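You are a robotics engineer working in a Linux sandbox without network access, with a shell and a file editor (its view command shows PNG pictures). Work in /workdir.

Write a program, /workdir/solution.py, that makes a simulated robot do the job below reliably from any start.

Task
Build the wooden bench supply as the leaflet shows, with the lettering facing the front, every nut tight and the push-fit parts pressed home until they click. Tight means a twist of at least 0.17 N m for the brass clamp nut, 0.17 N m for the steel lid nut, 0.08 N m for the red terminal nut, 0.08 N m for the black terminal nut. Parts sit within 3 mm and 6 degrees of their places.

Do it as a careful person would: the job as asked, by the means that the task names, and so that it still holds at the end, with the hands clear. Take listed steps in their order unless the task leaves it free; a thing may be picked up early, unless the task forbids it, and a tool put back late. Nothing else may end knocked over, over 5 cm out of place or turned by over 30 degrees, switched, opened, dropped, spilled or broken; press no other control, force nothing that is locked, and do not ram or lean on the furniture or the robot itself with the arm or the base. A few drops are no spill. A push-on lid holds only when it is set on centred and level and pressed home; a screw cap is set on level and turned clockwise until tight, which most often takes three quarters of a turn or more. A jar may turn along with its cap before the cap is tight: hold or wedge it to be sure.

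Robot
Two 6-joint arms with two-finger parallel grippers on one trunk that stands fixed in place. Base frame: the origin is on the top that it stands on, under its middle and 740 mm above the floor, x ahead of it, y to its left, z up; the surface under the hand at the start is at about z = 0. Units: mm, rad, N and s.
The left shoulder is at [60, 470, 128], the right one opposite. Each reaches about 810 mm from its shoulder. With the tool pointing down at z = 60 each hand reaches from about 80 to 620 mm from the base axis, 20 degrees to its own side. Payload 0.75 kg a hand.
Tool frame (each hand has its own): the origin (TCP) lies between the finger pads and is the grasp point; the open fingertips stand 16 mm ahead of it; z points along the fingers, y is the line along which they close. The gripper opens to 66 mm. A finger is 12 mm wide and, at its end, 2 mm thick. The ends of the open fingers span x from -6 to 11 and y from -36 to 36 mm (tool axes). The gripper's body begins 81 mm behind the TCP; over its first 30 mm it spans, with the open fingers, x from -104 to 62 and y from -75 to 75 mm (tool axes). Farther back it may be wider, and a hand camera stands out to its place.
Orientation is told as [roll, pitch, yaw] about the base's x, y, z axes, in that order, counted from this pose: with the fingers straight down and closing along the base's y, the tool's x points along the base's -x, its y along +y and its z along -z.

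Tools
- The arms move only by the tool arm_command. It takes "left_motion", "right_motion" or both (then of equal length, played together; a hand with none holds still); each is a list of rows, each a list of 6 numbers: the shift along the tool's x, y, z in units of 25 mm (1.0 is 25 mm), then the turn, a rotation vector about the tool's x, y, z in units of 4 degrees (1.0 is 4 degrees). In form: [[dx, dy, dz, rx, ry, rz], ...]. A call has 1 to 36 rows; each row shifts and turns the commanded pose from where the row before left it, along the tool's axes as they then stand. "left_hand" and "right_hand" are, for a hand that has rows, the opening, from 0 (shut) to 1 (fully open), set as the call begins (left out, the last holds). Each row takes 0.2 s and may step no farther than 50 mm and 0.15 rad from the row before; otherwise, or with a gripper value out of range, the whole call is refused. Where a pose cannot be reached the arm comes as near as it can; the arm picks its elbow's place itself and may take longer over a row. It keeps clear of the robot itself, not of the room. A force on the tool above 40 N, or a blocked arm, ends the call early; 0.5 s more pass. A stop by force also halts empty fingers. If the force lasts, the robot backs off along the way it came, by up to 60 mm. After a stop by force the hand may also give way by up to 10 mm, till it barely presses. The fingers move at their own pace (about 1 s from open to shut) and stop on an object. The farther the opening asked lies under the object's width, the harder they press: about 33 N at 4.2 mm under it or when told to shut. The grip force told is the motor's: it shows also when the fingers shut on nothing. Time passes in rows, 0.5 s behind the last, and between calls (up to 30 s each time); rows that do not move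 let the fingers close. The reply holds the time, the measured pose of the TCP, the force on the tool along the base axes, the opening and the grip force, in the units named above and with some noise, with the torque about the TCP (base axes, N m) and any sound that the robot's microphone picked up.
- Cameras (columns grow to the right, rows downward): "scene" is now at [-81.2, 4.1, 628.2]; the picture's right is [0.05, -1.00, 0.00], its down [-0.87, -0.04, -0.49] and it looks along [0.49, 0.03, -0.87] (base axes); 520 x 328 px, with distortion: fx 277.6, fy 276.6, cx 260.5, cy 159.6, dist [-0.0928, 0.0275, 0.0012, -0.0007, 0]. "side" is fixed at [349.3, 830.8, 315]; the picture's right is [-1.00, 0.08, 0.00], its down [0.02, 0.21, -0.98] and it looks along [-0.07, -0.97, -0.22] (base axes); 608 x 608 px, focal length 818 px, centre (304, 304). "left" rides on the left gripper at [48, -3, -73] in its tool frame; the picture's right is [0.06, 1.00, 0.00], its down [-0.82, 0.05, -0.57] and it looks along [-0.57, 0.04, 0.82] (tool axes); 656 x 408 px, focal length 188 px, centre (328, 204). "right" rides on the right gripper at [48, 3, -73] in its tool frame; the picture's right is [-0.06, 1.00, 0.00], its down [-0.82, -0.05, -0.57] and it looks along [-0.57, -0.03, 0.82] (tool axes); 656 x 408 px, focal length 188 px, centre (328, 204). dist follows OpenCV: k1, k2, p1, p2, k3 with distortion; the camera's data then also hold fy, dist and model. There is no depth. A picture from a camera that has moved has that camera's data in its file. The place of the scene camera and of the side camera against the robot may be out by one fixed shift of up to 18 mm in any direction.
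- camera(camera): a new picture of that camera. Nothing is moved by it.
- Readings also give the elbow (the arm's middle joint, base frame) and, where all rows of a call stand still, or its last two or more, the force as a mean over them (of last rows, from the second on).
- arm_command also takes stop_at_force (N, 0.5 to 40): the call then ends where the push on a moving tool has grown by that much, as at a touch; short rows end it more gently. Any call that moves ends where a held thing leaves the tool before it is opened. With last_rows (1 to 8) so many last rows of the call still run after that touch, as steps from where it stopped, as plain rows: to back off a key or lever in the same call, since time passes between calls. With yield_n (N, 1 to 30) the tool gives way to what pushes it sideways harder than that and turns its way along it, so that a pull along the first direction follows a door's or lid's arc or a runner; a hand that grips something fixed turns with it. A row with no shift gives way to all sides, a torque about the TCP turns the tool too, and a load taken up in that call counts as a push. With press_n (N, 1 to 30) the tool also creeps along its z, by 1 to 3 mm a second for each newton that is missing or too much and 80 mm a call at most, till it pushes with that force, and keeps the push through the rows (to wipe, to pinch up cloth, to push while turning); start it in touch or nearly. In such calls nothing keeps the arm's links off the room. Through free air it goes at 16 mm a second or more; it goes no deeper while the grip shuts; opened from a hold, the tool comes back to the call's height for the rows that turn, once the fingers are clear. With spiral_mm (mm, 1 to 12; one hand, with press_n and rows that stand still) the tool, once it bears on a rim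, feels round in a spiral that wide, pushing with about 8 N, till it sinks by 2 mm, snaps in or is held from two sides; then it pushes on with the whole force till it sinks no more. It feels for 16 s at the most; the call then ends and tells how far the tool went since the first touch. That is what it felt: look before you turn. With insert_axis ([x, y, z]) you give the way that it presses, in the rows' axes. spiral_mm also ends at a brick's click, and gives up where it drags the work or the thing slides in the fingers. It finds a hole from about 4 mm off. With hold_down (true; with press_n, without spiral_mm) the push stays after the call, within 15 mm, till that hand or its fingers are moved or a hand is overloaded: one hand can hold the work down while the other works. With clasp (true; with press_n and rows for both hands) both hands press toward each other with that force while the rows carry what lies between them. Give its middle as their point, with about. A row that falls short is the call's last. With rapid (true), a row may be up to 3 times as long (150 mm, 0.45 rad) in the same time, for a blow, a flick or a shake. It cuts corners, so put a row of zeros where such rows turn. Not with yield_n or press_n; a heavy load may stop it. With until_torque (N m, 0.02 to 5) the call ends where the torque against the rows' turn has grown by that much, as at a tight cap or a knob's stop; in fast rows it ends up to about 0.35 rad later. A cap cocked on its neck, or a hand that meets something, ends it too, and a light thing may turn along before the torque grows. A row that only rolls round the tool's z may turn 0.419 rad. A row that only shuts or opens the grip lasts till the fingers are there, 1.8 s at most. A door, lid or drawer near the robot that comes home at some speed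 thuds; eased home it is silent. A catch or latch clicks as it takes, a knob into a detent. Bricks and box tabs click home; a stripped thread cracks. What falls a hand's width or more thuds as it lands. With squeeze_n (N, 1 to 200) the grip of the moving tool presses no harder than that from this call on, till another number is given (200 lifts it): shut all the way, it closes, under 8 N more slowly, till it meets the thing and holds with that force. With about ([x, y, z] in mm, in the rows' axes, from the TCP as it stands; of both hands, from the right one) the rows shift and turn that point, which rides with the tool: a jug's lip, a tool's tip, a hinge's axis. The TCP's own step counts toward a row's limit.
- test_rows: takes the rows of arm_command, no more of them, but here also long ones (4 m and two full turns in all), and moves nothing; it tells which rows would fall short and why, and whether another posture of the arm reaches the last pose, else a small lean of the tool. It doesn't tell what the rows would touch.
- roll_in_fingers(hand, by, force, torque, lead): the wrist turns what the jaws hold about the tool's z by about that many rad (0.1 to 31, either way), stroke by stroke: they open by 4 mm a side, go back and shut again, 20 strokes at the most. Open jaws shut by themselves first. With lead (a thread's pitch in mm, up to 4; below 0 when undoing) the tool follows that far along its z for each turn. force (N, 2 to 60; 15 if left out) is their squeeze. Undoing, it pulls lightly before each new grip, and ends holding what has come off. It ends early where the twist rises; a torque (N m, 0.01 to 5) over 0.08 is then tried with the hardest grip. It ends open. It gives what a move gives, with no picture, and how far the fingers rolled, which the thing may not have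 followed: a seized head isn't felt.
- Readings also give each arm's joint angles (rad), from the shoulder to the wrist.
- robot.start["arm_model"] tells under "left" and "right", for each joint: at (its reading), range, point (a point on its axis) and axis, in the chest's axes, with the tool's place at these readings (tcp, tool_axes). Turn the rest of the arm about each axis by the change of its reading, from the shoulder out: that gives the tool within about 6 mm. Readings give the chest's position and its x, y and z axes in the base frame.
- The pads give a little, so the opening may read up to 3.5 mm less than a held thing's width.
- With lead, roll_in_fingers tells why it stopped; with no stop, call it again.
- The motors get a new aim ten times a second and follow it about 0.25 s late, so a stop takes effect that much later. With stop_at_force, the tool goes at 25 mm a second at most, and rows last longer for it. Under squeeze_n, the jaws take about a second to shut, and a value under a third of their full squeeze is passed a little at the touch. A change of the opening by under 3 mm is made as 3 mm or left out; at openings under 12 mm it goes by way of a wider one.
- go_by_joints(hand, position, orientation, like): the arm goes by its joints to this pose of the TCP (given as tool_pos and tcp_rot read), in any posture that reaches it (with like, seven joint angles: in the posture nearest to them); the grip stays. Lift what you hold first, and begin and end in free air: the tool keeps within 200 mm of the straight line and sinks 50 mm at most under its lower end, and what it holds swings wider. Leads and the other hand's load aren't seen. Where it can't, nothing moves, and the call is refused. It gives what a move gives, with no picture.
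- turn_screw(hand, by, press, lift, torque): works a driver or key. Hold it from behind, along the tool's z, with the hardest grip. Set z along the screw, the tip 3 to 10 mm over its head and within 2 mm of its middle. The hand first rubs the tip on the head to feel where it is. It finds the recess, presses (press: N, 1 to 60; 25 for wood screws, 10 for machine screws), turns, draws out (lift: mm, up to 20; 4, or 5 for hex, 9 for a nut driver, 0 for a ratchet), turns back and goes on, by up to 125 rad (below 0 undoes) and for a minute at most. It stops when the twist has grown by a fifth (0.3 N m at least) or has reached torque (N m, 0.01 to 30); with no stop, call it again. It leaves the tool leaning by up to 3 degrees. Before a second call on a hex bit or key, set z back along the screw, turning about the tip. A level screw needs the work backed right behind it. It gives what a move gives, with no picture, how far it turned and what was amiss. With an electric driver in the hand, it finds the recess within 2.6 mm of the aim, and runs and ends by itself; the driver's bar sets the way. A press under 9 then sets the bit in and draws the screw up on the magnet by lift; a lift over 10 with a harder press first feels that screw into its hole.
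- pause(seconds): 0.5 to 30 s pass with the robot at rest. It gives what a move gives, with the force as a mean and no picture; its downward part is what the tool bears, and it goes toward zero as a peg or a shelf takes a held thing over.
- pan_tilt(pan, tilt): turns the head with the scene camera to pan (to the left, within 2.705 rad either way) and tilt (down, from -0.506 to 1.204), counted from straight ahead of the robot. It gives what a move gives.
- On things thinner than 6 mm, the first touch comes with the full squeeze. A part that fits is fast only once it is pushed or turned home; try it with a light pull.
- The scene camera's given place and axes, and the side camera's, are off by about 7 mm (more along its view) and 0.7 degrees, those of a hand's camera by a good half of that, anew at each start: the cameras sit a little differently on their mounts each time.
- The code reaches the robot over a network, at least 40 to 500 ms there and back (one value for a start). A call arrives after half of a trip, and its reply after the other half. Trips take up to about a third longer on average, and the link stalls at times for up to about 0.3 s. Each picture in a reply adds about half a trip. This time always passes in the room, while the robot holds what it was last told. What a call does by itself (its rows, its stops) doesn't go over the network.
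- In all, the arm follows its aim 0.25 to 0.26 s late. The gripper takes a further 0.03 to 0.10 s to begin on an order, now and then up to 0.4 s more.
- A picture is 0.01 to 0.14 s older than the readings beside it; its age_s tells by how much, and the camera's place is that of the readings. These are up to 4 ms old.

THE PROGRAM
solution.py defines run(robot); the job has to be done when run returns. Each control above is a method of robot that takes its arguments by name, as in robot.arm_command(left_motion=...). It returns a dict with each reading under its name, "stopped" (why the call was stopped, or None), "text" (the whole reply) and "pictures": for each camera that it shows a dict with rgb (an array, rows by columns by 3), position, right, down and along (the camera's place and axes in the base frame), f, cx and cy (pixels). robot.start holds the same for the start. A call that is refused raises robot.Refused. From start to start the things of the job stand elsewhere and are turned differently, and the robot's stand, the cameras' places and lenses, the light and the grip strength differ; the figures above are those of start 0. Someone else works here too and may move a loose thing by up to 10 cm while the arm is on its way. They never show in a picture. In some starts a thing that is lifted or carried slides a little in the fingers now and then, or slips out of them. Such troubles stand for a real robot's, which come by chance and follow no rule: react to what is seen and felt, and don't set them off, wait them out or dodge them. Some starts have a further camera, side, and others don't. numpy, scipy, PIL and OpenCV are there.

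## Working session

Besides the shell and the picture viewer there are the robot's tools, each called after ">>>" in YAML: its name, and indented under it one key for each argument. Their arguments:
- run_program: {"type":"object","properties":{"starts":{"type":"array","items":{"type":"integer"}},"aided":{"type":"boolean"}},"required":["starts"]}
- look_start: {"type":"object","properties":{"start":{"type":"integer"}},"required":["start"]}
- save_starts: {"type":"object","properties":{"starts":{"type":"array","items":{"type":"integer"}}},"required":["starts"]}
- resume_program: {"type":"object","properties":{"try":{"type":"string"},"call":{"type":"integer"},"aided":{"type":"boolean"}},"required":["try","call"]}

Start 0 reads:
time_s: 0.0
left_tool_pos: [333.9, 115.8, 257.3]
left_tcp_rot: [0.016, 0.013, -0.007]
left_ft_force: [-0.2, 0.4, -0.4]
left_wrist_torque: [-0.02, -0.01, -0.01]
left_finger_gap: 66.0
left_grip_force: 0.1
left_joint angles: [0.913, 0.353, 0.0, 0.99, 0.0, 1.82, 0.906]
left_elbow: [158.2, 344.2, 389.0]
right_tool_pos: [325.1, -135.7, 225.5]
right_tcp_rot: [-0.018, 0.012, 0.007]
right_ft_force: [0.0, -0.2, 0.5]
right_wrist_torque: [0.01, -0.01, 0.01]
right_finger_gap: 66.0
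right_grip_force: 0.1
right_joint angles: [0.901, 0.248, 0.0, 1.253, 0.0, 1.662, 0.894]
right_elbow: [142.0, -367.0, 404.0]
chest position: [0.0, 0.1, 128.1]
chest axes: [[1.0, 0.0, 0.0], [0.0, 1.0, 0.0], [0.0, 0.0, 1.0]]
head pan, tilt: [0.051, 1.056]
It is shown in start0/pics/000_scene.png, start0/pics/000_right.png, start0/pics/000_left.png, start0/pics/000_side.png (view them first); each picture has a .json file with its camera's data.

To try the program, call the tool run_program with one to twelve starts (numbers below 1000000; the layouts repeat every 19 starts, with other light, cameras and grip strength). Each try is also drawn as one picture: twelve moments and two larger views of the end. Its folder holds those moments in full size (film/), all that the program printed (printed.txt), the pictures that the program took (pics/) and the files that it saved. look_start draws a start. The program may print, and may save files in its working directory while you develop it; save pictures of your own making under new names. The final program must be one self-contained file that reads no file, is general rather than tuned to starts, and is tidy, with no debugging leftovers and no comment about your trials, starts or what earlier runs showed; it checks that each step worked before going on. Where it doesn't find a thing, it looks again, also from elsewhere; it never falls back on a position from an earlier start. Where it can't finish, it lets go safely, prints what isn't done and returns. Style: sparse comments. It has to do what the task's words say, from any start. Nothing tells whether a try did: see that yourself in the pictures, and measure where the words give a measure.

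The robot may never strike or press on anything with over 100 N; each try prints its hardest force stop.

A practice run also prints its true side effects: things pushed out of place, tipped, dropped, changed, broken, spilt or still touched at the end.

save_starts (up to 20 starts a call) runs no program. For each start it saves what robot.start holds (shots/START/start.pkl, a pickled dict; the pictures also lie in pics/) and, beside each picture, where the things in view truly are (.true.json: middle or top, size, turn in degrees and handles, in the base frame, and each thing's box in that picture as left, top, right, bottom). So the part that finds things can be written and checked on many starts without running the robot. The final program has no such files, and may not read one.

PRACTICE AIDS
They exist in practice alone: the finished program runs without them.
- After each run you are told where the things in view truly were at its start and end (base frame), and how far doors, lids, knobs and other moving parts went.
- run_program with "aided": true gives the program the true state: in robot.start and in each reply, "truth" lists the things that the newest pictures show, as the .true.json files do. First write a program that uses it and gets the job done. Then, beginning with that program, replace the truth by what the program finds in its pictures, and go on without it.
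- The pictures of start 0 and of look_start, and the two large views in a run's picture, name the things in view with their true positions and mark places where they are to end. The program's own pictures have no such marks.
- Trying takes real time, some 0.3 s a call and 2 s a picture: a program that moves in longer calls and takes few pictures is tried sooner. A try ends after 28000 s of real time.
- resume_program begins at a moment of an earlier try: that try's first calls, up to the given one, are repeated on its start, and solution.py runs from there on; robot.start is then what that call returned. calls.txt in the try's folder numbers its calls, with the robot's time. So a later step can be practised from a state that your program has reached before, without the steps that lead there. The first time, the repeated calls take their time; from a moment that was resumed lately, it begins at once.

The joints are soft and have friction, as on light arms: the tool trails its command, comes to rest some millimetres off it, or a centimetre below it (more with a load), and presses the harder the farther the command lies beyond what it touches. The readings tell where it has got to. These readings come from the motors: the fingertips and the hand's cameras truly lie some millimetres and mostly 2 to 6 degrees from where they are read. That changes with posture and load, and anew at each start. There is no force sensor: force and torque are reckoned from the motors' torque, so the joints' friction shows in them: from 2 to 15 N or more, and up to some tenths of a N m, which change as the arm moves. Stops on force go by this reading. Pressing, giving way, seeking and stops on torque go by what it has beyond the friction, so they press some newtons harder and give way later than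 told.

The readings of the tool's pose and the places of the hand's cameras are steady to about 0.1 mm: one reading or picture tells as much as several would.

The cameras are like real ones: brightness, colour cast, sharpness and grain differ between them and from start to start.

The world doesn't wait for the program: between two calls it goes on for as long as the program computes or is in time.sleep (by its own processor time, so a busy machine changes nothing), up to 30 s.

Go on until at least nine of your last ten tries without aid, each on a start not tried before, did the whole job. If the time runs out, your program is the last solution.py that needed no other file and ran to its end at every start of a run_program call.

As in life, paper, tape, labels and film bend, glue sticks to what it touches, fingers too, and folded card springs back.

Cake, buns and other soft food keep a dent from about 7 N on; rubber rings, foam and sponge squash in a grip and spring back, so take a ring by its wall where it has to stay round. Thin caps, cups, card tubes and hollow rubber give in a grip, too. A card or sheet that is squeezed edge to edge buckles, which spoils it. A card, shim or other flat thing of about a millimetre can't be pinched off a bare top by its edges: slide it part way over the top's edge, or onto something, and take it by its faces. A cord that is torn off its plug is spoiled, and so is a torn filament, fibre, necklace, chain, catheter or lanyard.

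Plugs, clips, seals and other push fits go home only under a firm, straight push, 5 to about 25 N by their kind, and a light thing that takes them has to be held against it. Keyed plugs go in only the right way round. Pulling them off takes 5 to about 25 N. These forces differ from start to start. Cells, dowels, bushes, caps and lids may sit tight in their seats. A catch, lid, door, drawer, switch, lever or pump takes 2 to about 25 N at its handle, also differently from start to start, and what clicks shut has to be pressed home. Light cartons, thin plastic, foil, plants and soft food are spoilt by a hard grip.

```bash
cd /workdir; ls -laR . | head -60; cat start0/pics/*.json; nproc; free -g; python3 -c "import cv2, numpy, scipy; print(cv2.__version__, numpy.__version__, scipy.__version__)"
```

```text
.:
total 16
drwxr-xr-x  4 agent agent 4096 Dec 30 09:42 .
drwxr-xr-x 22 root  root  4096 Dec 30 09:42 ..
drwxr-xr-x  2 agent agent 4096 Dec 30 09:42 pics
drwxr-xr-x  3 agent agent 4096 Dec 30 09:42 start0

./pics:
total 8
drwxr-xr-x 2 agent agent 4096 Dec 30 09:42 .
drwxr-xr-x 4 agent agent 4096 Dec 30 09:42 ..

./start0:
total 12
drwxr-xr-x 3 agent agent 4096 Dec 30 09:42 .
drwxr-xr-x 4 agent agent 4096 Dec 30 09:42 ..
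drwxr-xr-x 2 agent agent 4096 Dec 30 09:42 pics

./start0/pics:
total 1604
drwxr-xr-x 2 agent agent   4096 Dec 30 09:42 .
drwxr-xr-x 3 agent agent   4096 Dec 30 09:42 ..
-rw-r--r-- 1 agent agent    194 Jan  1  1970 000_left.json
-rw-r--r-- 1 agent agent 354992 Jan  1  1970 000_left.png
-rw-r--r-- 1 agent agent    198 Jan  1  1970 000_right.json
-rw-r--r-- 1 agent agent 414611 Jan  1  1970 000_right.png
-rw-r--r-- 1 agent agent    271 Jan  1  1970 000_scene.json
-rw-r--r-- 1 agent agent 248624 Jan  1  1970 000_scene.png
-rw-r--r-- 1 agent agent    195 Jan  1  1970 000_side.json
-rw-r--r-- 1 agent agent 590678 Jan  1  1970 000_side.png
{"position": [287.5, 112.3, 331.1], "right": [-0.0525, 0.9985, 0.0169], "down": [0.825, 0.0338, 0.5642], "along": [0.5627, 0.0436, -0.8255], "f": 188.2, "cx": 328.0, "cy": 204.0, "age_s": 0.031}{"position": [278.2, -132.0, 299.6], "right": [0.0537, 0.9984, -0.0176], "down": [0.8252, -0.0344, 0.5639], "along": [0.5624, -0.0448, -0.8257], "f": 188.2, "cx": 328.0, "cy": 204.0, "age_s": 0.046}{"position": [-81.2, 4.1, 628.2], "right": [0.0513, -0.9987, 0.0], "down": [-0.8693, -0.0446, -0.4923], "along": [0.4917, 0.0252, -0.8704], "f": 277.6, "cx": 260.5, "cy": 159.6, "fy": 276.6, "dist": [-0.0928, 0.0275, 0.0012, -0.0007, 0], "model": "radial", "age_s": 0.03}{"position": [349.3, 830.8, 315.0], "right": [-0.9971, 0.0765, 0.0], "down": [0.0165, 0.2148, -0.9765], "along": [-0.0747, -0.9737, -0.2154], "f": 818.5, "cx": 304.0, "cy": 304.0, "age_s": 0.066}2
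               total        used        free      shared  buff/cache   available
Mem:               3           0           3           0           0           3
Swap:              0           0           0
4.12.0 2.3.5 1.16.1
```

View /workdir/start0/pics/000_scene.png

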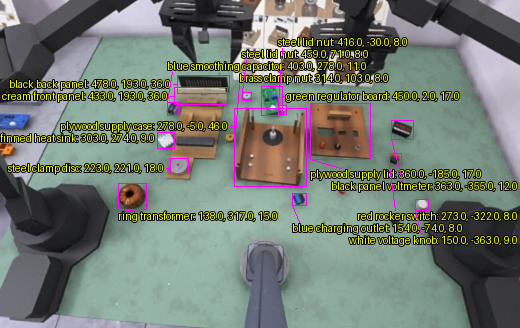

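View /workdir/start0/pics/000_right.png

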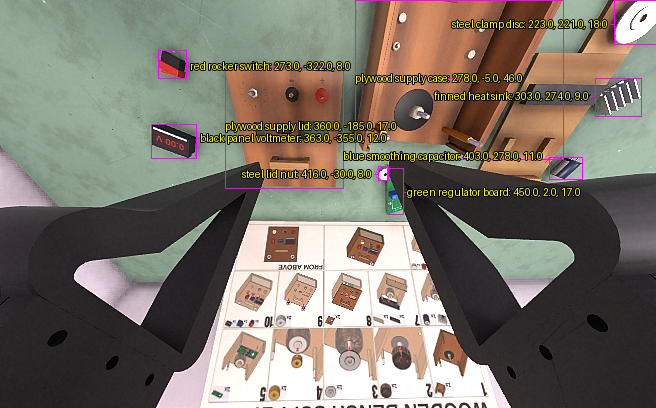

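View /workdir/start0/pics/000_left.png

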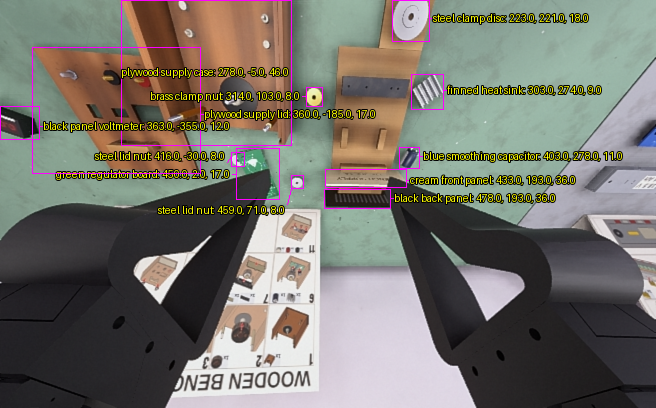

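View /workdir/start0/pics/000_side.png

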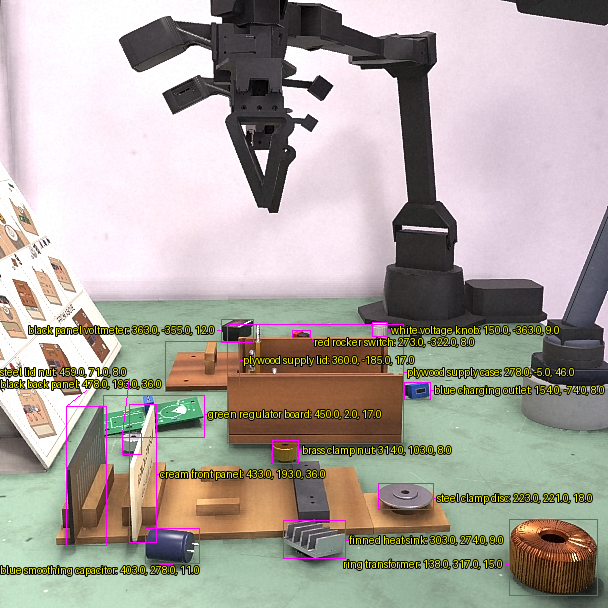

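>>> save_starts:
  starts: [0,1,2,3,4,5,6,7,8,9,10,11,12,13,14,15,16,17,18]

```text
shots/0: start.pkl, pics/000_scene.true.json, pics/000_right.true.json, pics/000_left.true.json, pics/000_side.true.json
shots/1: start.pkl, pics/000_scene.true.json, pics/000_right.true.json, pics/000_left.true.json, pics/000_side.true.json
shots/2: start.pkl, pics/000_scene.true.json, pics/000_right.true.json, pics/000_left.true.json, pics/000_side.true.json
shots/3: start.pkl, pics/000_scene.true.json, pics/000_right.true.json, pics/000_left.true.json, pics/000_side.true.json
shots/4: start.pkl, pics/000_scene.true.json, pics/000_right.true.json, pics/000_left.true.json, pics/000_side.true.json
shots/5: start.pkl, pics/000_scene.true.json, pics/000_right.true.json, pics/000_left.true.json, pics/000_side.true.json
shots/6: start.pkl, pics/000_scene.true.json, pics/000_right.true.json, pics/000_left.true.json, pics/000_side.true.json
shots/7: start.pkl, pics/000_scene.true.json, pics/000_right.true.json, pics/000_left.true.json, pics/000_side.true.json
shots/8: start.pkl, pics/000_scene.true.json, pics/000_right.true.json, pics/000_left.true.json, pics/000_side.true.json
shots/9: start.pkl, pics/000_scene.true.json, pics/000_right.true.json, pics/000_left.true.json, pics/000_side.true.json
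shots/10: start.pkl, pics/000_scene.true.json, pics/000_right.true.json, pics/000_left.true.json, pics/000_side.true.json
shots/11: start.pkl, pics/000_scene.true.json, pics/000_right.true.json, pics/000_left.true.json, pics/000_side.true.json
shots/12: start.pkl, pics/000_scene.true.json, pics/000_right.true.json, pics/000_left.true.json, pics/000_side.true.json
shots/13: start.pkl, pics/000_scene.true.json, pics/000_right.true.json, pics/000_left.true.json, pics/000_side.true.json
shots/14: start.pkl, pics/000_scene.true.json, pics/000_right.true.json, pics/000_left.true.json, pics/000_side.true.json
shots/15: start.pkl, pics/000_scene.true.json, pics/000_right.true.json, pics/000_left.true.json, pics/000_side.true.json
shots/16: start.pkl, pics/000_scene.true.json, pics/000_right.true.json, pics/000_left.true.json, pics/000_side.true.json
shots/17: start.pkl, pics/000_scene.true.json, pics/000_right.true.json, pics/000_left.true.json, pics/000_side.true.json
shots/18: start.pkl, pics/000_scene.true.json, pics/000_right.true.json, pics/000_left.true.json, pics/000_side.true.json
```

>>> look_start:
  start: 1

```text
time_s: 0.0
left_tool_pos: [314.7, 162.5, 255.4]
left_tcp_rot: [0.017, 0.014, -0.002]
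left_ft_force: [-0.8, 1.0, -0.2]
left_wrist_torque: [-0.03, 0.01, -0.02]
left_finger_gap: 65.9
left_grip_force: 0.1
left_joint angles: [0.88, 0.159, 0.0, 1.276, 0.0, 1.728, 0.876]
left_elbow: [127.9, 387.8, 414.9]
right_tool_pos: [338.0, -94.9, 224.4]
right_tcp_rot: [-0.016, 0.012, 0.009]
right_ft_force: [-0.2, -0.5, 0.8]
right_wrist_torque: [0.01, 0.04, 0.02]
right_finger_gap: 65.9
right_grip_force: 0.1
right_joint angles: [0.932, 0.41, 0.0, 1.012, 0.0, 1.74, 0.923]
right_elbow: [164.0, -329.9, 380.0]
chest position: [0.2, -0.1, 128.1]
chest axes: [[1.0, 0.0004, 0.0], [-0.0004, 1.0, 0.0], [0.0, 0.0, 1.0]]
head pan, tilt: [0.099, 0.948]
pictures: runs/002_start1/pics/000_scene.png, runs/002_start1/pics/000_right.png, runs/002_start1/pics/000_left.png, runs/002_start1/pics/000_side.png
```

```bash
cd /workdir; ls shots/0 shots/0/pics runs/*; cat shots/0/pics/000_scene.true.json; python3 -c "
import pickle
d=pickle.load(open('shots/0/start.pkl','rb'))
for k,v in d.items():
    if k=='pictures':
        for c,p in v.items(): print(c,{a:(b.shape if a=='rgb' else b) for a,b in p.items()})
    else: print(k,v)
"
```

```text
runs/002_start1:
pics

shots/0:
pics
start.pkl

shots/0/pics:
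000_left.json
000_left.png
000_left.true.json
000_right.json
000_right.png
000_right.true.json
000_scene.json
000_scene.png
000_scene.true.json
000_side.json
000_side.png
000_side.true.json
{"time_s": 0.0, "things": [{"name": "plywood supply case", "centre": [278.0, -5.0, 46.0], "size": [150.0, 170.0, 92.0], "yaw": -94.0, "tilt": 0, "foot_top_z": [0.0, 92.0], "box": [234, 108, 306, 186]}, {"name": "ring transformer", "centre": [138.0, 317.0, 15.0], "size": [57.0, 56.0, 30.0], "yaw": -79.0, "tilt": 0, "foot_top_z": [0.0, 30.0], "box": [118, 183, 146, 209]}, {"name": "steel clamp disc", "centre": [223.0, 221.0, 18.0], "size": [44.0, 42.0, 4.0], "yaw": -90.0, "tilt": 0, "foot_top_z": [16.0, 20.0], "box": [170, 158, 188, 173]}, {"name": "green regulator board", "centre": [450.0, 2.0, 17.0], "size": [104.0, 42.0, 16.0], "yaw": 12.0, "tilt": 12, "foot_top_z": [0.0, 34.0], "box": [261, 86, 282, 115]}, {"name": "cream front panel", "centre": [433.0, 193.0, 36.0], "size": [139.0, 3.0, 60.0], "yaw": -90.0, "tilt": 0, "foot_top_z": [6.0, 66.0], "box": [174, 87, 227, 104]}, {"name": "black back panel", "centre": [478.0, 193.0, 36.0], "size": [139.0, 3.0, 60.0], "yaw": -90.0, "tilt": 0, "foot_top_z": [6.0, 66.0], "box": [177, 75, 229, 93]}, {"name": "plywood supply lid", "centre": [360.0, -185.0, 17.0], "size": [150.0, 170.0, 34.0], "yaw": -91.0, "tilt": 0, "foot_top_z": [0.0, 34.0], "box": [310, 103, 370, 159]}, {"name": "brass clamp nut", "centre": [314.0, 103.0, 8.0], "size": [24.0, 23.0, 16.0], "yaw": -92.0, "tilt": 0, "foot_top_z": [0.0, 16.0], "box": [225, 133, 235, 143]}, {"name": "blue smoothing capacitor", "centre": [403.0, 278.0, 11.0], "size": [22.0, 21.0, 35.0], "yaw": 75.0, "tilt": 90, "foot_top_z": [0.0, 21.0], "box": [167, 102, 178, 115]}, {"name": "finned heat sink",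 "centre": [303.0, 274.0, 9.0], "size": [32.0, 18.0, 35.0], "yaw": -49.0, "tilt": 103, "foot_top_z": [-4.0, 22.0], "box": [157, 132, 174, 148]}, {"name": "steel lid nut", "centre": [459.0, 71.0, 8.0], "size": [22.0, 21.0, 15.0], "yaw": -81.0, "tilt": 0, "foot_top_z": [0.0, 15.0], "box": [242, 92, 251, 100]}, {"name": "steel lid nut", "centre": [416.0, -30.0, 8.0], "size": [22.0, 21.0, 15.0], "yaw": -125.0, "tilt": 0, "foot_top_z": [0.0, 15.0], "box": [278, 105, 286, 114]}, {"name": "black panel voltmeter", "centre": [363.0, -355.0, 12.0], "size": [49.0, 30.0, 23.0], "yaw": -114.0, "tilt": 0, "foot_top_z": [0.0, 23.0], "box": [391, 120, 413, 139]}, {"name": "red rocker switch", "centre": [273.0, -322.0, 8.0], "size": [16.0, 22.0, 24.0], "yaw": 151.0, "tilt": 82, "foot_top_z": [-2.0, 18.0], "box": [389, 153, 401, 165]}, {"name": "blue charging outlet", "centre": [154.0, -74.0, 8.0], "size": [24.0, 16.0, 21.0], "yaw": -159.0, "tilt": 79, "foot_top_z": [-2.0, 17.0], "box": [292, 193, 306, 205]}, {"name": "white voltage knob", "centre": [150.0, -363.0, 9.0], "size": [22.0, 22.0, 17.0], "yaw": 122.0, "tilt": 0, "foot_top_z": [0.0, 17.0], "box": [415, 199, 428, 210]}]}stopped None
text time_s: 0.0
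left_tool_pos: [333.9, 115.8, 257.3]
left_tcp_rot: [0.016, 0.013, -0.007]
left_ft_force: [-0.2, 0.4, -0.4]
left_wrist_torque: [-0.02, -0.01, -0.01]
left_finger_gap: 66.0
left_grip_force: 0.1
left_joint angles: [0.913, 0.353, 0.0, 0.99, 0.0, 1.82, 0.906]
left_elbow: [158.2, 344.2, 389.0]
right_tool_pos: [325.1, -135.7, 225.5]
right_tcp_rot: [-0.018, 0.012, 0.007]
right_ft_force: [0.0, -0.2, 0.5]
right_wrist_torque: [0.01, -0.01, 0.01]
right_finger_gap: 66.0
right_grip_force: 0.1
right_joint angles: [0.901, 0.248, 0.0, 1.253, 0.0, 1.662, 0.894]
right_elbow: [142.0, -367.0, 404.0]
chest position: [0.0, 0.1, 128.1]
chest axes: [[1.0, 0.0, 0.0], [0.0, 1.0, 0.0], [0.0, 0.0, 1.0]]
head pan, tilt: [0.051, 1.056]
time_s 0.0
left_tool_pos [333.9, 115.8, 257.3]
left_tcp_rot [0.016, 0.013, -0.007]
left_ft_force [-0.2, 0.4, -0.4]
left_wrist_torque [-0.02, -0.01, -0.01]
left_finger_gap 66.0
left_grip_force 0.1
left_joint angles [0.913, 0.353, 0.0, 0.99, 0.0, 1.82, 0.906]
left_elbow [158.2, 344.2, 389.0]
right_tool_pos [325.1, -135.7, 225.5]
right_tcp_rot [-0.018, 0.012, 0.007]
right_ft_force [0.0, -0.2, 0.5]
right_wrist_torque [0.01, -0.01, 0.01]
right_finger_gap 66.0
right_grip_force 0.1
right_joint angles [0.901, 0.248, 0.0, 1.253, 0.0, 1.662, 0.894]
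right_elbow [142.0, -367.0, 404.0]
chest position [0.0, 0.1, 128.1]
chest axes [[1.0, 0.0, 0.0], [0.0, 1.0, 0.0], [0.0, 0.0, 1.0]]
head pan, tilt [0.051, 1.056]
scene {'position': array([-81.2,   4.1, 628.2]), 'right': array([ 0.0513, -0.9987,  0.    ]), 'down': array([-0.8693, -0.0446, -0.4923]), 'along': array([ 0.4917,  0.0252, -0.8704]), 'f': 277.6, 'cx': 260.5, 'cy': 159.6, 'fy': 276.6, 'dist': array([-0.0928,  0.0275,  0.0012, -0.0007,  0.    ]), 'model': 'radial', 'age_s': 0.03, 'rgb': (328, 520, 3)}
right {'position': array([ 278.2, -132. ,  299.6]), 'right': array([ 0.0537,  0.9984, -0.0176]), 'down': array([ 0.8252, -0.0344,  0.5639]), 'along': array([ 0.5624, -0.0448, -0.8257]), 'f': 188.2, 'cx': 328.0, 'cy': 204.0, 'age_s': 0.046, 'rgb': (408, 656, 3)}
left {'position': array([287.5, 112.3, 331.1]), 'right': array([-0.0525,  0.9985,  0.0169]), 'down': array([0.825 , 0.0338, 0.5642]), 'along': array([ 0.5627,  0.0436, -0.8255]), 'f': 188.2, 'cx': 328.0, 'cy': 204.0, 'age_s': 0.031, 'rgb': (408, 656, 3)}
side {'position': array([349.3, 830.8, 315. ]), 'right': array([-0.9971,  0.0765,  0.    ]), 'down': array([ 0.0165,  0.2148, -0.9765]), 'along': array([-0.0747, -0.9737, -0.2154]), 'f': 818.5, 'cx': 304.0, 'cy': 304.0, 'age_s': 0.066, 'rgb': (608, 608, 3)}
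arm_model {'left': {'at': [0.91246, 0.35308, 0.0, 0.98908, 0.00035, 1.82055, 0.90548], 'range': [[-3.05433, 3.05433], [-1.81514, 1.22173], [0.0, 0.0], [0.03491, 3.10669], [-3.05433, 3.05433], [-1.8326, 2.19911], [-3.05433, 3.05433]], 'point': [[60.0, 470.0, -48.0], [60.0, 470.0, 0.0], [60.0, 470.0, 0.0], [157.6, 343.7, 260.9], [276.8, 189.7, 306.3], [336.4, 112.6, 329.0], [335.0, 114.3, 224.2]], 'axis': [[0.0, 0.0, -1.0], [0.791, 0.6118, 0.0], [0.0, 0.0, 0.0], [0.791, 0.6118, 0.0], [-0.5959, 0.7704, -0.2267], [0.7911, 0.6117, -0.0004], [0.0132, -0.0164, 0.9998]], 'slides': [False, False, False, False, False, False, False], 'tcp': [333.8, 115.9, 129.3], 'tool_axes': [[-0.9999, 0.0061, 0.0125], [0.0063, 0.9998, 0.0163], [-0.0124, 0.0164, -0.9998]]}, 'right': {'at': [0.90042, 0.24836, 0.0, 1.25245, 0.00017, 1.66225, 0.89274], 'range': [[-3.05433, 3.05433], [-1.81514, 1.22173], [0.0, 0.0], [0.03491, 3.10669], [-3.05433, 3.05433], [-1.8326, 2.19911], [-3.05433, 3.05433]], 'point': [[60.0, -470.0, -48.0], [60.0, -470.0, 0.0], [60.0, -470.0, 0.0], [141.7, -367.0, 276.2], [265.6, -210.6, 290.2], [327.6, -132.5, 297.2], [326.2, -134.2, 192.4]], 'axis': [[0.0, 0.0, 1.0], [-0.7836, 0.6213, 0.0], [0.0, 0.0, 0.0], [-0.7836, 0.6213, 0.0], [0.6197, 0.7817, 0.0699], [-0.7836, 0.6212, 0.0002], [-0.0135, -0.0167, -0.9998]], 'slides': [False, False, False, False, False, False, False], 'tcp': [325.0, -135.8, 97.5], 'tool_axes': [[-0.9999, -0.0068, 0.0128], [-0.007, 0.9998, -0.0166], [-0.0127, -0.0167, -0.9998]]}}
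```

View /workdir/runs/002_start1/pics/000_scene.png

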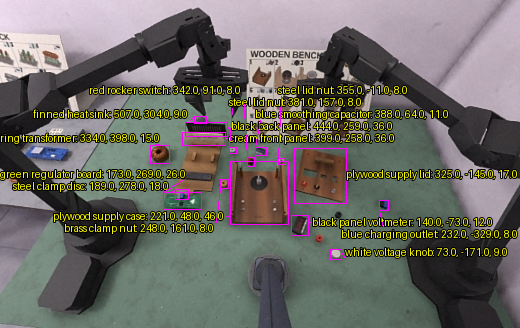

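View /workdir/runs/002_start1/pics/000_side.png

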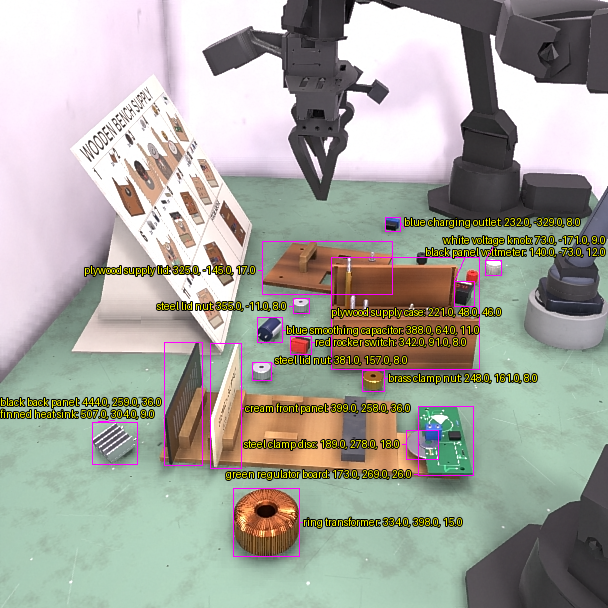

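```bash
cd /workdir; cat > tools_truth.py <<'E'
import json,glob,collections
def truth(s):
    d={}
    for f in sorted(glob.glob(f'shots/{s}/pics/*.true.json')):
        for t in json.load(open(f))['things']:
            d[(t['name'],tuple(t['centre']))]=t
    return list(d.values())
if __name__=='__main__':
    by=collections.defaultdict(list)
    for s in range(19):
        for t in truth(s): by[t['name']].append((s,t))
    for n,l in by.items():
        print(n,l[0][1]['size'])
        for s,t in l: print('   ',s,[int(v) for v in t['centre']],'yaw',int(t['yaw']),'tilt',t['tilt'],[int(v) for v in t['foot_top_z']], {k:v for k,v in t.items() if k not in('name','centre','size','yaw','tilt','foot_top_z','box')} or '')
E
python3 tools_truth.py
```

```text
plywood supply case [150.0, 170.0, 92.0]
    0 [278, -5, 46] yaw -94 tilt 0 [0, 92] 
    1 [221, 48, 46] yaw -84 tilt 0 [0, 92] 
    2 [335, -59, 46] yaw -89 tilt 0 [0, 92] 
    3 [335, 50, 46] yaw -85 tilt 0 [0, 92] 
    4 [331, -64, 46] yaw -92 tilt 0 [0, 92] 
    5 [266, -36, 46] yaw -88 tilt 0 [0, 92] 
    6 [355, -65, 46] yaw -95 tilt 0 [0, 92] 
    7 [301, -66, 46] yaw -89 tilt 0 [0, 92] 
    8 [190, -75, 46] yaw 90 tilt 0 [0, 92] 
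    9 [207, -68, 46] yaw -84 tilt 0 [0, 92] 
    10 [295, -56, 46] yaw -97 tilt 0 [0, 92] 
    11 [194, -85, 46] yaw -70 tilt 0 [0, 92] 
    12 [355, 52, 46] yaw -95 tilt 0 [0, 92] 
    13 [249, -5, 46] yaw -95 tilt 0 [0, 92] 
    14 [319, -47, 46] yaw -89 tilt 0 [0, 92] 
    15 [312, 49, 46] yaw -96 tilt 0 [0, 92] 
    16 [296, -12, 46] yaw -88 tilt 0 [0, 92] 
    17 [326, 30, 46] yaw -81 tilt 0 [0, 92] 
    18 [355, 16, 46] yaw -79 tilt 0 [0, 92] 
ring transformer [57.0, 56.0, 30.0]
    0 [138, 317, 15] yaw -79 tilt 0 [0, 30] 
    1 [334, 398, 15] yaw -108 tilt 0 [0, 30] 
    2 [138, -23, 15] yaw -125 tilt 0 [0, 30] 
    3 [188, 87, 15] yaw -100 tilt 0 [0, 30] 
    4 [151, -17, 15] yaw -96 tilt 0 [0, 30] 
    5 [121, 315, 15] yaw -114 tilt 0 [0, 30] 
    6 [182, 78, 15] yaw -131 tilt 0 [0, 30] 
    7 [153, 69, 15] yaw -88 tilt 0 [0, 30] 
    8 [109, 58, 15] yaw -107 tilt 0 [0, 30] 
    9 [103, 79, 15] yaw -63 tilt 0 [0, 30] 
    10 [230, 90, 15] yaw -85 tilt 0 [0, 30] 
    11 [214, 277, 15] yaw -62 tilt 0 [0, 30] 
    12 [215, 128, 15] yaw -78 tilt 0 [0, 30] 
    13 [48, 103, 15] yaw -171 tilt 0 [0, 30] 
    14 [92, 65, 15] yaw 101 tilt 0 [0, 30] 
    15 [168, 66, 15] yaw -78 tilt 0 [0, 30] 
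    16 [148, 286, 15] yaw -91 tilt 0 [0, 30] 
    17 [218, 173, 15] yaw -109 tilt 0 [0, 30] 
    18 [195, 177, 15] yaw -118 tilt 0 [0, 30] 
steel clamp disc [44.0, 42.0, 4.0]
    0 [223, 221, 18] yaw -90 tilt 0 [16, 20] 
    1 [189, 278, 18] yaw -88 tilt 0 [16, 20] 
    2 [273, 171, 18] yaw -90 tilt 0 [16, 20] 
    3 [277, 308, 18] yaw -92 tilt 0 [16, 20] 
    4 [273, 171, 18] yaw -90 tilt 0 [16, 20] 
    5 [235, 213, 18] yaw -91 tilt 0 [16, 20] 
    6 [268, 190, 18] yaw -91 tilt 0 [16, 20] 
    7 [245, 185, 18] yaw -87 tilt 0 [16, 20] 
    8 [203, 164, 18] yaw -89 tilt 0 [16, 20] 
    9 [179, 214, 18] yaw -89 tilt 0 [16, 20] 
    10 [273, 171, 18] yaw -90 tilt 0 [16, 20] 
    11 [173, 171, 18] yaw -90 tilt 0 [16, 20] 
    12 [272, 311, 18] yaw -90 tilt 0 [16, 20] 
    13 [223, 221, 18] yaw -90 tilt 2 [15, 21] 
    14 [278, 173, 18] yaw -88 tilt 0 [16, 20] 
    15 [289, 277, 18] yaw -87 tilt 0 [16, 20] 
    16 [223, 221, 18] yaw -90 tilt 0 [16, 20] 
    17 [273, 271, 18] yaw -90 tilt 0 [16, 20] 
    18 [273, 271, 18] yaw -90 tilt 0 [16, 20] 
green regulator board [104.0, 42.0, 16.0]
    0 [450, 2, 17] yaw 12 tilt 12 [0, 34] 
    1 [173, 269, 26] yaw 94 tilt 1 [17, 34] 
    2 [379, 262, 8] yaw 98 tilt 0 [0, 16] 
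    3 [177, 235, 8] yaw -12 tilt 0 [0, 16] 
    4 [486, -106, 18] yaw 67 tilt 11 [0, 37] 
    5 [125, 198, 8] yaw -2 tilt 0 [0, 16] 
    6 [424, 268, 11] yaw -97 tilt 3 [0, 22] 
    7 [130, 174, 8] yaw -130 tilt 0 [0, 16] 
    8 [325, 120, 24] yaw 155 tilt 0 [16, 32] 
    9 [123, 252, 8] yaw -113 tilt 0 [0, 16] 
    10 [599, 181, 8] yaw 110 tilt 0 [0, 16] 
    11 [494, 175, 8] yaw 64 tilt 0 [0, 16] 
    12 [175, 240, 8] yaw 118 tilt 0 [0, 16] 
    13 [247, 243, 25] yaw -1 tilt 2 [16, 35] 
    14 [366, 157, 24] yaw 171 tilt 0 [16, 32] 
    15 [292, 350, 8] yaw -21 tilt 0 [0, 16] 
    16 [553, 250, 8] yaw 43 tilt 0 [0, 16] 
    17 [329, 364, 8] yaw 136 tilt 0 [0, 16] 
    18 [261, 292, 25] yaw 109 tilt 0 [17, 33] 
cream front panel [139.0, 3.0, 60.0]
    0 [433, 193, 36] yaw -90 tilt 0 [6, 66] 
    1 [399, 258, 36] yaw -88 tilt 0 [6, 66] 
    2 [483, 144, 36] yaw -90 tilt 0 [6, 66] 
    3 [486, 273, 36] yaw -92 tilt 0 [6, 66] 
    4 [483, 143, 36] yaw -90 tilt 0 [6, 66] 
    5 [445, 181, 36] yaw -91 tilt 0 [6, 66] 
    6 [478, 159, 36] yaw -91 tilt 0 [6, 66] 
    7 [456, 170, 36] yaw -87 tilt 0 [6, 66] 
    8 [413, 141, 36] yaw -89 tilt 0 [6, 66] 
    9 [390, 192, 36] yaw -89 tilt 0 [6, 66] 
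    10 [483, 144, 36] yaw -90 tilt 0 [6, 66] 
    11 [383, 143, 36] yaw -90 tilt 0 [6, 66] 
    12 [482, 282, 36] yaw -90 tilt 0 [6, 66] 
    13 [433, 193, 36] yaw -90 tilt 0 [6, 66] 
    14 [489, 153, 36] yaw -88 tilt 0 [6, 66] 
    15 [500, 259, 36] yaw -87 tilt 0 [6, 66] 
    16 [433, 194, 36] yaw -90 tilt 0 [6, 66] 
    17 [483, 244, 36] yaw -90 tilt 0 [6, 66] 
    18 [483, 244, 36] yaw -90 tilt 0 [6, 66] 
black back panel [139.0, 3.0, 60.0]
    0 [478, 193, 36] yaw -90 tilt 0 [6, 66] 
    1 [444, 259, 36] yaw -88 tilt 0 [6, 66] 
    2 [528, 144, 36] yaw -90 tilt 0 [6, 66] 
    3 [531, 272, 36] yaw -92 tilt 0 [6, 66] 
    4 [528, 143, 36] yaw -90 tilt 0 [6, 66] 
    5 [490, 180, 36] yaw -91 tilt 0 [6, 66] 
    6 [523, 158, 36] yaw -91 tilt 0 [6, 66] 
    7 [501, 173, 36] yaw -87 tilt 0 [6, 66] 
    8 [458, 142, 36] yaw -89 tilt 0 [6, 66] 
    9 [435, 193, 36] yaw -89 tilt 0 [6, 66] 
    10 [528, 144, 36] yaw -90 tilt 0 [6, 66] 
    11 [428, 143, 36] yaw -90 tilt 0 [6, 66] 
    12 [527, 282, 36] yaw -90 tilt 0 [6, 66] 
    13 [478, 193, 36] yaw -90 tilt 0 [6, 66] 
    14 [534, 155, 36] yaw -88 tilt 0 [6, 66] 
    15 [545, 261, 36] yaw -87 tilt 0 [6, 66] 
    16 [478, 194, 36] yaw -90 tilt 0 [6, 66] 
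    17 [528, 244, 36] yaw -90 tilt 0 [6, 66] 
    18 [528, 244, 36] yaw -90 tilt 0 [6, 66] 
plywood supply lid [150.0, 170.0, 34.0]
    0 [360, -185, 17] yaw -91 tilt 0 [0, 34] 
    1 [325, -145, 17] yaw -100 tilt 0 [0, 34] 
    2 [439, -286, 17] yaw 134 tilt 0 [0, 34] 
    3 [399, -144, 17] yaw -91 tilt 0 [0, 34] 
    4 [440, -276, 17] yaw -179 tilt 0 [0, 34] 
    5 [396, -236, 17] yaw -91 tilt 0 [0, 34] 
    6 [385, -293, 17] yaw -179 tilt 0 [0, 34] 
    7 [396, -333, 17] yaw -88 tilt 0 [0, 34] 
    8 [372, -378, 17] yaw 164 tilt 0 [0, 34] 
    9 [372, -276, 17] yaw -177 tilt 0 [0, 34] 
    10 [411, -384, 17] yaw 13 tilt 0 [0, 34] 
    11 [360, -334, 17] yaw 16 tilt 0 [0, 34] 
    12 [397, -172, 17] yaw -86 tilt 0 [0, 34] 
    13 [348, -276, 17] yaw -64 tilt 0 [0, 34] 
    14 [415, -243, 17] yaw 95 tilt 0 [0, 34] 
    15 [473, -217, 17] yaw -92 tilt 0 [0, 34] 
    16 [384, -369, 17] yaw -107 tilt 0 [0, 34] 
    17 [443, -164, 17] yaw -90 tilt 0 [0, 34] 
    18 [469, -188, 17] yaw 84 tilt 0 [0, 34] 
brass clamp nut [24.0, 23.0, 16.0]
    0 [314, 103, 8] yaw -92 tilt 0 [0, 16] 
    1 [248, 161, 8] yaw -90 tilt 0 [0, 16] 
    2 [321, 53, 8] yaw -92 tilt 0 [0, 16] 
    3 [297, 169, 8] yaw -73 tilt 0 [0, 16] 
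    4 [385, 55, 8] yaw -99 tilt 0 [0, 16] 
    5 [345, 82, 8] yaw -170 tilt 0 [0, 16] 
    6 [229, -16, 8] yaw -72 tilt 0 [0, 16] 
    7 [238, 64, 8] yaw 22 tilt 0 [0, 16] 
    8 [276, 33, 8] yaw -116 tilt 0 [0, 16] 
    9 [205, 73, 8] yaw -174 tilt 0 [0, 16] 
    10 [446, 18, 8] yaw -82 tilt 0 [0, 16] 
    11 [227, 51, 8] yaw 148 tilt 0 [0, 16] 
    12 [286, 176, 8] yaw -108 tilt 0 [0, 16] 
    13 [370, 12, 8] yaw -91 tilt 0 [0, 16] 
    14 [320, 57, 8] yaw -89 tilt 0 [0, 16] 
    15 [348, 161, 8] yaw -90 tilt 0 [0, 16] 
    16 [308, 103, 8] yaw -83 tilt 0 [0, 16] 
    17 [376, 149, 8] yaw -88 tilt 0 [0, 16] 
    18 [208, 81, 8] yaw -129 tilt 0 [0, 16] 
blue smoothing capacitor [22.0, 21.0, 35.0]
    0 [403, 278, 11] yaw 75 tilt 90 [0, 21] 
    1 [388, 64, 11] yaw -18 tilt 90 [0, 21] 
    2 [220, 227, 11] yaw 53 tilt 90 [0, 21] 
    3 [443, 207, 15] yaw -26 tilt 103 [-1, 30] 
    4 [180, 191, 11] yaw 143 tilt 90 [0, 21] 
    5 [483, -25, 11] yaw -45 tilt 90 [0, 21] 
    6 [293, 259, 11] yaw -127 tilt 90 [0, 21] 
    7 [191, 267, 11] yaw -45 tilt 90 [0, 21] 
    8 [551, 118, 11] yaw 32 tilt 90 [0, 21] 
    9 [448, 38, 11] yaw 92 tilt 90 [0, 21] 
    10 [195, 233, 11] yaw -38 tilt 90 [0, 21] 
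    11 [441, -68, 11] yaw 109 tilt 90 [0, 21] 
    12 [622, 215, 11] yaw 120 tilt 90 [0, 21] 
    13 [121, 219, 11] yaw 61 tilt 90 [0, 21] 
    14 [331, 247, 11] yaw 72 tilt 90 [0, 21] 
    15 [386, 356, 11] yaw 0 tilt 90 [0, 21] 
    16 [337, 175, 17] yaw 70 tilt 90 [6, 27] 
    17 [398, 322, 11] yaw 95 tilt 90 [-4, 26] 
    18 [512, 130, 11] yaw -38 tilt 90 [0, 21] 
finned heat sink [32.0, 18.0, 35.0]
    0 [303, 274, 9] yaw -49 tilt 103 [-4, 22] 
    1 [507, 304, 9] yaw 140 tilt 103 [-4, 22] 
    2 [416, 58, 9] yaw 179 tilt 103 [-4, 22] 
    3 [208, 170, 9] yaw -89 tilt 103 [-4, 22] 
    4 [266, 250, 9] yaw 165 tilt 103 [-4, 22] 
    5 [387, 287, 9] yaw 76 tilt 103 [-4, 22] 
    6 [273, 104, 9] yaw -40 tilt 103 [-4, 22] 
    7 [259, 234, 9] yaw 3 tilt 103 [-4, 22] 
    8 [218, 265, 9] yaw 122 tilt 103 [-4, 22] 
    9 [349, 39, 9] yaw -113 tilt 103 [-4, 22] 
    10 [482, 251, 9] yaw -35 tilt 103 [-4, 22] 
    11 [78, 146, 9] yaw -33 tilt 103 [-4, 22] 
    12 [593, 279, 9] yaw 32 tilt 103 [-4, 22] 
    13 [389, 298, 9] yaw 49 tilt 103 [-4, 22] 
    14 [507, -22, 9] yaw 131 tilt 103 [-4, 22] 
    15 [184, 217, 9] yaw 138 tilt 103 [-4, 22] 
    16 [308, -143, 9] yaw 106 tilt 103 [-4, 22] 
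    17 [451, 230, 15] yaw -5 tilt 103 [2, 28] 
    18 [396, 341, 9] yaw -80 tilt 103 [-4, 22] 
steel lid nut [22.0, 21.0, 15.0]
    0 [459, 71, 8] yaw -81 tilt 0 [0, 15] 
    0 [416, -30, 8] yaw -125 tilt 0 [0, 15] 
    1 [381, 157, 8] yaw 78 tilt 0 [0, 15] 
    1 [355, -11, 8] yaw -7 tilt 0 [0, 15] 
    2 [469, -116, 8] yaw 95 tilt 0 [0, 15] 
    2 [494, -26, 8] yaw 37 tilt 0 [0, 15] 
    3 [463, 124, 8] yaw -54 tilt 0 [0, 15] 
    3 [485, 0, 8] yaw -89 tilt 0 [0, 15] 
    4 [480, 5, 8] yaw -13 tilt 0 [0, 15] 
    4 [462, -134, 8] yaw -162 tilt 0 [0, 15] 
    5 [458, 61, 8] yaw 24 tilt 0 [0, 15] 
    5 [434, -91, 8] yaw 120 tilt 0 [0, 15] 
    6 [484, -79, 8] yaw 9 tilt 0 [0, 15] 
    6 [531, -51, 8] yaw -76 tilt 0 [0, 15] 
    7 [384, 40, 8] yaw 89 tilt 0 [0, 15] 
    7 [375, -204, 8] yaw -78 tilt 0 [0, 15] 
    8 [346, -92, 8] yaw 100 tilt 0 [0, 15] 
    8 [427, -155, 8] yaw 115 tilt 0 [0, 15] 
    9 [420, -47, 8] yaw -125 tilt 0 [0, 15] 
    9 [407, -108, 8] yaw -73 tilt 0 [0, 15] 
    10 [507, 34, 8] yaw 66 tilt 0 [0, 15] 
    10 [454, -214, 8] yaw -163 tilt 0 [0, 15] 
    11 [382, 0, 8] yaw 33 tilt 0 [0, 15] 
    11 [363, -127, 8] yaw 24 tilt 0 [0, 15] 
    12 [487, 88, 8] yaw -67 tilt 0 [0, 15] 
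    12 [514, -16, 8] yaw 62 tilt 0 [0, 15] 
    13 [394, 55, 8] yaw 14 tilt 0 [0, 15] 
    13 [406, -30, 8] yaw 156 tilt 0 [0, 15] 
    14 [447, -23, 8] yaw -66 tilt 0 [0, 15] 
    14 [496, -111, 8] yaw 19 tilt 0 [0, 15] 
    15 [452, 107, 8] yaw 39 tilt 0 [0, 15] 
    15 [442, -104, 8] yaw 21 tilt 0 [0, 15] 
    16 [443, 28, 8] yaw -139 tilt 0 [0, 15] 
    16 [415, -27, 8] yaw -109 tilt 0 [0, 15] 
    17 [462, 109, 8] yaw 24 tilt 0 [0, 15] 
    17 [525, -16, 8] yaw 62 tilt 0 [0, 15] 
    18 [412, 143, 8] yaw -87 tilt 0 [0, 15] 
    18 [531, 39, 8] yaw 138 tilt 0 [0, 15] 
black panel voltmeter [49.0, 30.0, 23.0]
    0 [363, -355, 12] yaw -114 tilt 0 [0, 23] 
    1 [140, -73, 12] yaw -20 tilt 0 [0, 23] 
    2 [138, -154, 12] yaw 170 tilt 0 [0, 23] 
    3 [269, -382, 12] yaw 164 tilt 0 [0, 23] 
    4 [93, -309, 12] yaw 26 tilt 0 [0, 23] 
    5 [160, -356, 12] yaw 1 tilt 0 [0, 23] 
    6 [148, -199, 12] yaw 113 tilt 0 [0, 23] 
    7 [227, -265, 12] yaw 16 tilt 0 [0, 23] 
    8 [231, -441, 12] yaw 20 tilt 0 [0, 23] 
    9 [195, -245, 12] yaw -142 tilt 0 [0, 23] 
    10 [512, -94, 12] yaw -14 tilt 0 [0, 23] 
    11 [430, -5, 12] yaw 88 tilt 0 [0, 23] 
    12 [123, -283, 12] yaw 179 tilt 0 [0, 23] 
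    13 [87, -241, 12] yaw 76 tilt 0 [0, 23] 
    14 [444, -387, 12] yaw 152 tilt 0 [0, 23] 
    15 [233, -336, 12] yaw 21 tilt 0 [0, 23] 
    16 [441, -123, 12] yaw 162 tilt 0 [0, 23] 
    17 [279, -326, 12] yaw 149 tilt 0 [0, 23] 
    18 [223, -325, 12] yaw 169 tilt 0 [0, 23] 
red rocker switch [16.0, 22.0, 24.0]
    0 [273, -322, 8] yaw 151 tilt 82 [-2, 18] 
    1 [342, 91, 8] yaw -105 tilt 82 [-2, 18] 
    2 [84, -257, 8] yaw 71 tilt 82 [-2, 18] 
    3 [246, -128, 8] yaw -122 tilt 82 [-2, 18] 
    4 [227, -468, 8] yaw -69 tilt 82 [-2, 18] 
    5 [132, -79, 8] yaw -154 tilt 82 [-2, 18] 
    6 [437, -441, 8] yaw 96 tilt 82 [-2, 18] 
    7 [305, -218, 8] yaw -47 tilt 82 [-2, 18] 
    8 [253, -232, 8] yaw 82 tilt 82 [-2, 18] 
    9 [331, -127, 8] yaw 117 tilt 82 [-2, 18] 
    10 [179, -315, 8] yaw -7 tilt 82 [-2, 18] 
    11 [353, -191, 8] yaw -40 tilt 82 [-2, 18] 
    12 [480, -307, 8] yaw -128 tilt 82 [-2, 18] 
    13 [475, -90, 8] yaw -77 tilt 82 [-2, 18] 
    14 [177, -116, 8] yaw 163 tilt 82 [-2, 18] 
    15 [299, -223, 8] yaw -180 tilt 82 [-2, 18] 
    16 [74, -68, 8] yaw -76 tilt 82 [-2, 18] 
    17 [219, -162, 8] yaw -31 tilt 82 [-2, 18] 
    18 [171, -228, 8] yaw -104 tilt 82 [-2, 18] 
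blue charging outlet [24.0, 16.0, 21.0]
    0 [154, -74, 8] yaw -159 tilt 79 [-2, 17] 
    1 [232, -329, 8] yaw -15 tilt 79 [-2, 17] 
    2 [155, -213, 8] yaw -60 tilt 79 [-2, 17] 
    3 [264, -264, 8] yaw -74 tilt 79 [-2, 17] 
    4 [197, -162, 8] yaw -141 tilt 79 [-2, 17] 
    5 [256, -358, 8] yaw 1 tilt 79 [-2, 17] 
    6 [239, -245, 8] yaw -151 tilt 79 [-2, 17] 
    7 [115, -353, 8] yaw 114 tilt 79 [-2, 17] 
    8 [106, -325, 8] yaw -74 tilt 79 [-2, 17] 
    9 [258, -336, 8] yaw -112 tilt 79 [-2, 17] 
    10 [343, -232, 8] yaw 48 tilt 79 [-2, 17] 
    11 [109, -218, 8] yaw -141 tilt 79 [-2, 17] 
    12 [327, -294, 8] yaw 77 tilt 79 [-2, 17] 
    13 [117, -38, 8] yaw 82 tilt 79 [-2, 17] 
    14 [257, -192, 8] yaw -30 tilt 79 [-2, 17] 
    15 [173, -14, 8] yaw 120 tilt 79 [-2, 17] 
    16 [134, -81, 8] yaw -152 tilt 79 [-2, 17] 
    17 [529, 41, 8] yaw -127 tilt 79 [-2, 17] 
    18 [150, -164, 8] yaw 65 tilt 79 [-2, 17] 
white voltage knob [22.0, 22.0, 17.0]
    0 [150, -363, 9] yaw 122 tilt 0 [0, 17] 
    1 [73, -171, 9] yaw -177 tilt 0 [0, 17] 
    2 [525, -109, 9] yaw -29 tilt 0 [0, 17] 
    3 [362, -305, 9] yaw 52 tilt 0 [0, 17] 
    4 [186, -228, 9] yaw 73 tilt 0 [0, 17] 
    5 [426, 15, 9] yaw -159 tilt 0 [0, 17] 
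    6 [89, -215, 9] yaw 84 tilt 0 [0, 17] 
    7 [54, -68, 9] yaw -142 tilt 0 [0, 17] 
    8 [33, -273, 9] yaw -63 tilt 0 [0, 17] 
    9 [56, -216, 9] yaw -131 tilt 0 [0, 17] 
    10 [284, -210, 9] yaw -128 tilt 0 [0, 17] 
    11 [330, 17, 9] yaw -4 tilt 0 [0, 17] 
    12 [81, -128, 9] yaw 51 tilt 0 [0, 17] 
    13 [114, -142, 9] yaw -36 tilt 0 [0, 17] 
    14 [220, -431, 9] yaw -85 tilt 0 [0, 17] 
    15 [332, -146, 9] yaw 87 tilt 0 [0, 17] 
    16 [306, -198, 9] yaw -67 tilt 0 [0, 17] 
    17 [112, -218, 9] yaw 31 tilt 0 [0, 17] 
    18 [499, -313, 9] yaw -27 tilt 0 [0, 17] 
```

```bash
cd /workdir; mkdir -p v; cat > mont.py <<'E'
import cv2,sys,numpy as np
def mont(ims,cols,out,scale=1):
    h=max(i.shape[0] for i in ims);w=max(i.shape[1] for i in ims)
    rows=(len(ims)+cols-1)//cols
    M=np.zeros((rows*h,cols*w,3),np.uint8)
    for k,i in enumerate(ims):
        M[k//cols*h:k//cols*h+i.shape[0],k%cols*w:k%cols*w+i.shape[1]]=i
    if scale!=1: M=cv2.resize(M,None,fx=scale,fy=scale,interpolation=cv2.INTER_CUBIC if scale>1 else cv2.INTER_AREA)
    cv2.imwrite(out,M)
if __name__=='__main__':
    mont([cv2.imread(f) for f in sys.argv[4:]],int(sys.argv[2]),sys.argv[1],float(sys.argv[3]))
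E
python3 mont.py v/m1.png 3 1.2 shots/{0..8}/pics/000_scene.png;python3 mont.py v/m2.png 3 1.2 shots/{9..18}/pics/000_scene.png; for s in 0 1 2 3 4 5 6 7 8 9 10 11 12 13 14 15 16 17 18; do cat shots/$s/pics/000_scene.json | cut -c1-60; cat shots/$s/pics/000_side.json | cut -c1-60; done
```

```text
{"position": [-81.2, 4.1, 628.2], "right": [0.0513, -0.9987,
{"position": [349.3, 830.8, 315.0], "right": [-0.9971, 0.076
{"position": [-72.4, 8.7, 637.2], "right": [0.0994, -0.995, 
{"position": [251.2, 844.6, 491.3], "right": [-0.9934, -0.11
{"position": [-79.9, -0.6, 629.2], "right": [-0.0061, -1.0, 
{"position": [-368.7, 567.9, 551.2], "right": [-0.7228, -0.6
{"position": [-67.7, -2.3, 642.2], "right": [-0.024, -0.9997
{"position": [243.7, 824.3, 388.1], "right": [-0.9906, -0.13
{"position": [-82.0, -1.7, 627.4], "right": [-0.0224, -0.999
{"position": [405.4, 754.7, 329.8], "right": [-0.9891, 0.147
{"position": [-82.2, -5.0, 627.3], "right": [-0.0644, -0.997
{"position": [437.4, 780.4, 542.0], "right": [-0.9739, 0.226
{"position": [-79.2, -6.1, 630.0], "right": [-0.0745, -0.997
{"position": [93.5, 806.4, 361.8], "right": [-0.966, -0.2587
{"position": [-81.8, -36.0, 635.1], "right": [-0.4182, -0.90
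{"position": [-351.4, 553.2, 437.6], "right": [-0.7049, -0.7
{"position": [-82.2, -9.5, 627.7], "right": [-0.1211, -0.992
{"position": [-426.7, 833.1, 652.2], "right": [-0.8108, -0.5
{"position": [-73.8, -5.0, 635.4], "right": [-0.0572, -0.998
{"position": [164.5, 795.7, 455.1], "right": [-0.9967, -0.08
{"position": [-73.1, 0.4, 635.9], "right": [0.0048, -1.0, 0.
{"position": [-391.0, 833.2, 676.7], "right": [-0.7514, -0.6
{"position": [-84.3, 3.2, 625.4], "right": [0.0432, -0.9991,
{"position": [-351.6, 566.3, 382.1], "right": [-0.7028, -0.7
{"position": [-77.9, 2.1, 631.1], "right": [0.0272, -0.9996,
{"position": [401.1, 884.6, 437.8], "right": [-0.9985, 0.055
{"position": [-85.2, -0.9, 624.6], "right": [-0.0119, -0.999
{"position": [-107.0, 1090.1, 657.8], "right": [-0.9643, -0.
{"position": [-79.8, -13.2, 630.2], "right": [-0.1626, -0.98
{"position": [-264.2, 508.5, 305.2], "right": [-0.6662, -0.7
{"position": [-81.0, -6.1, 628.5], "right": [-0.0762, -0.997
{"position": [367.8, 1147.5, 678.5], "right": [-0.9993, 0.03
{"position": [-77.0, -11.0, 632.7], "right": [-0.1309, -0.99
{"position": [131.2, 1104.1, 533.4], "right": [-0.9773, -0.2
{"position": [-80.4, 16.5, 630.3], "right": [0.2045, -0.9789
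{"position": [165.1, 875.9, 351.1], "right": [-0.978, -0.208
{"position": [-69.8, -5.5, 639.9], "right": [-0.0597, -0.998
{"position": [154.3, 1123.4, 687.7], "right": [-0.9916, -0.1
```

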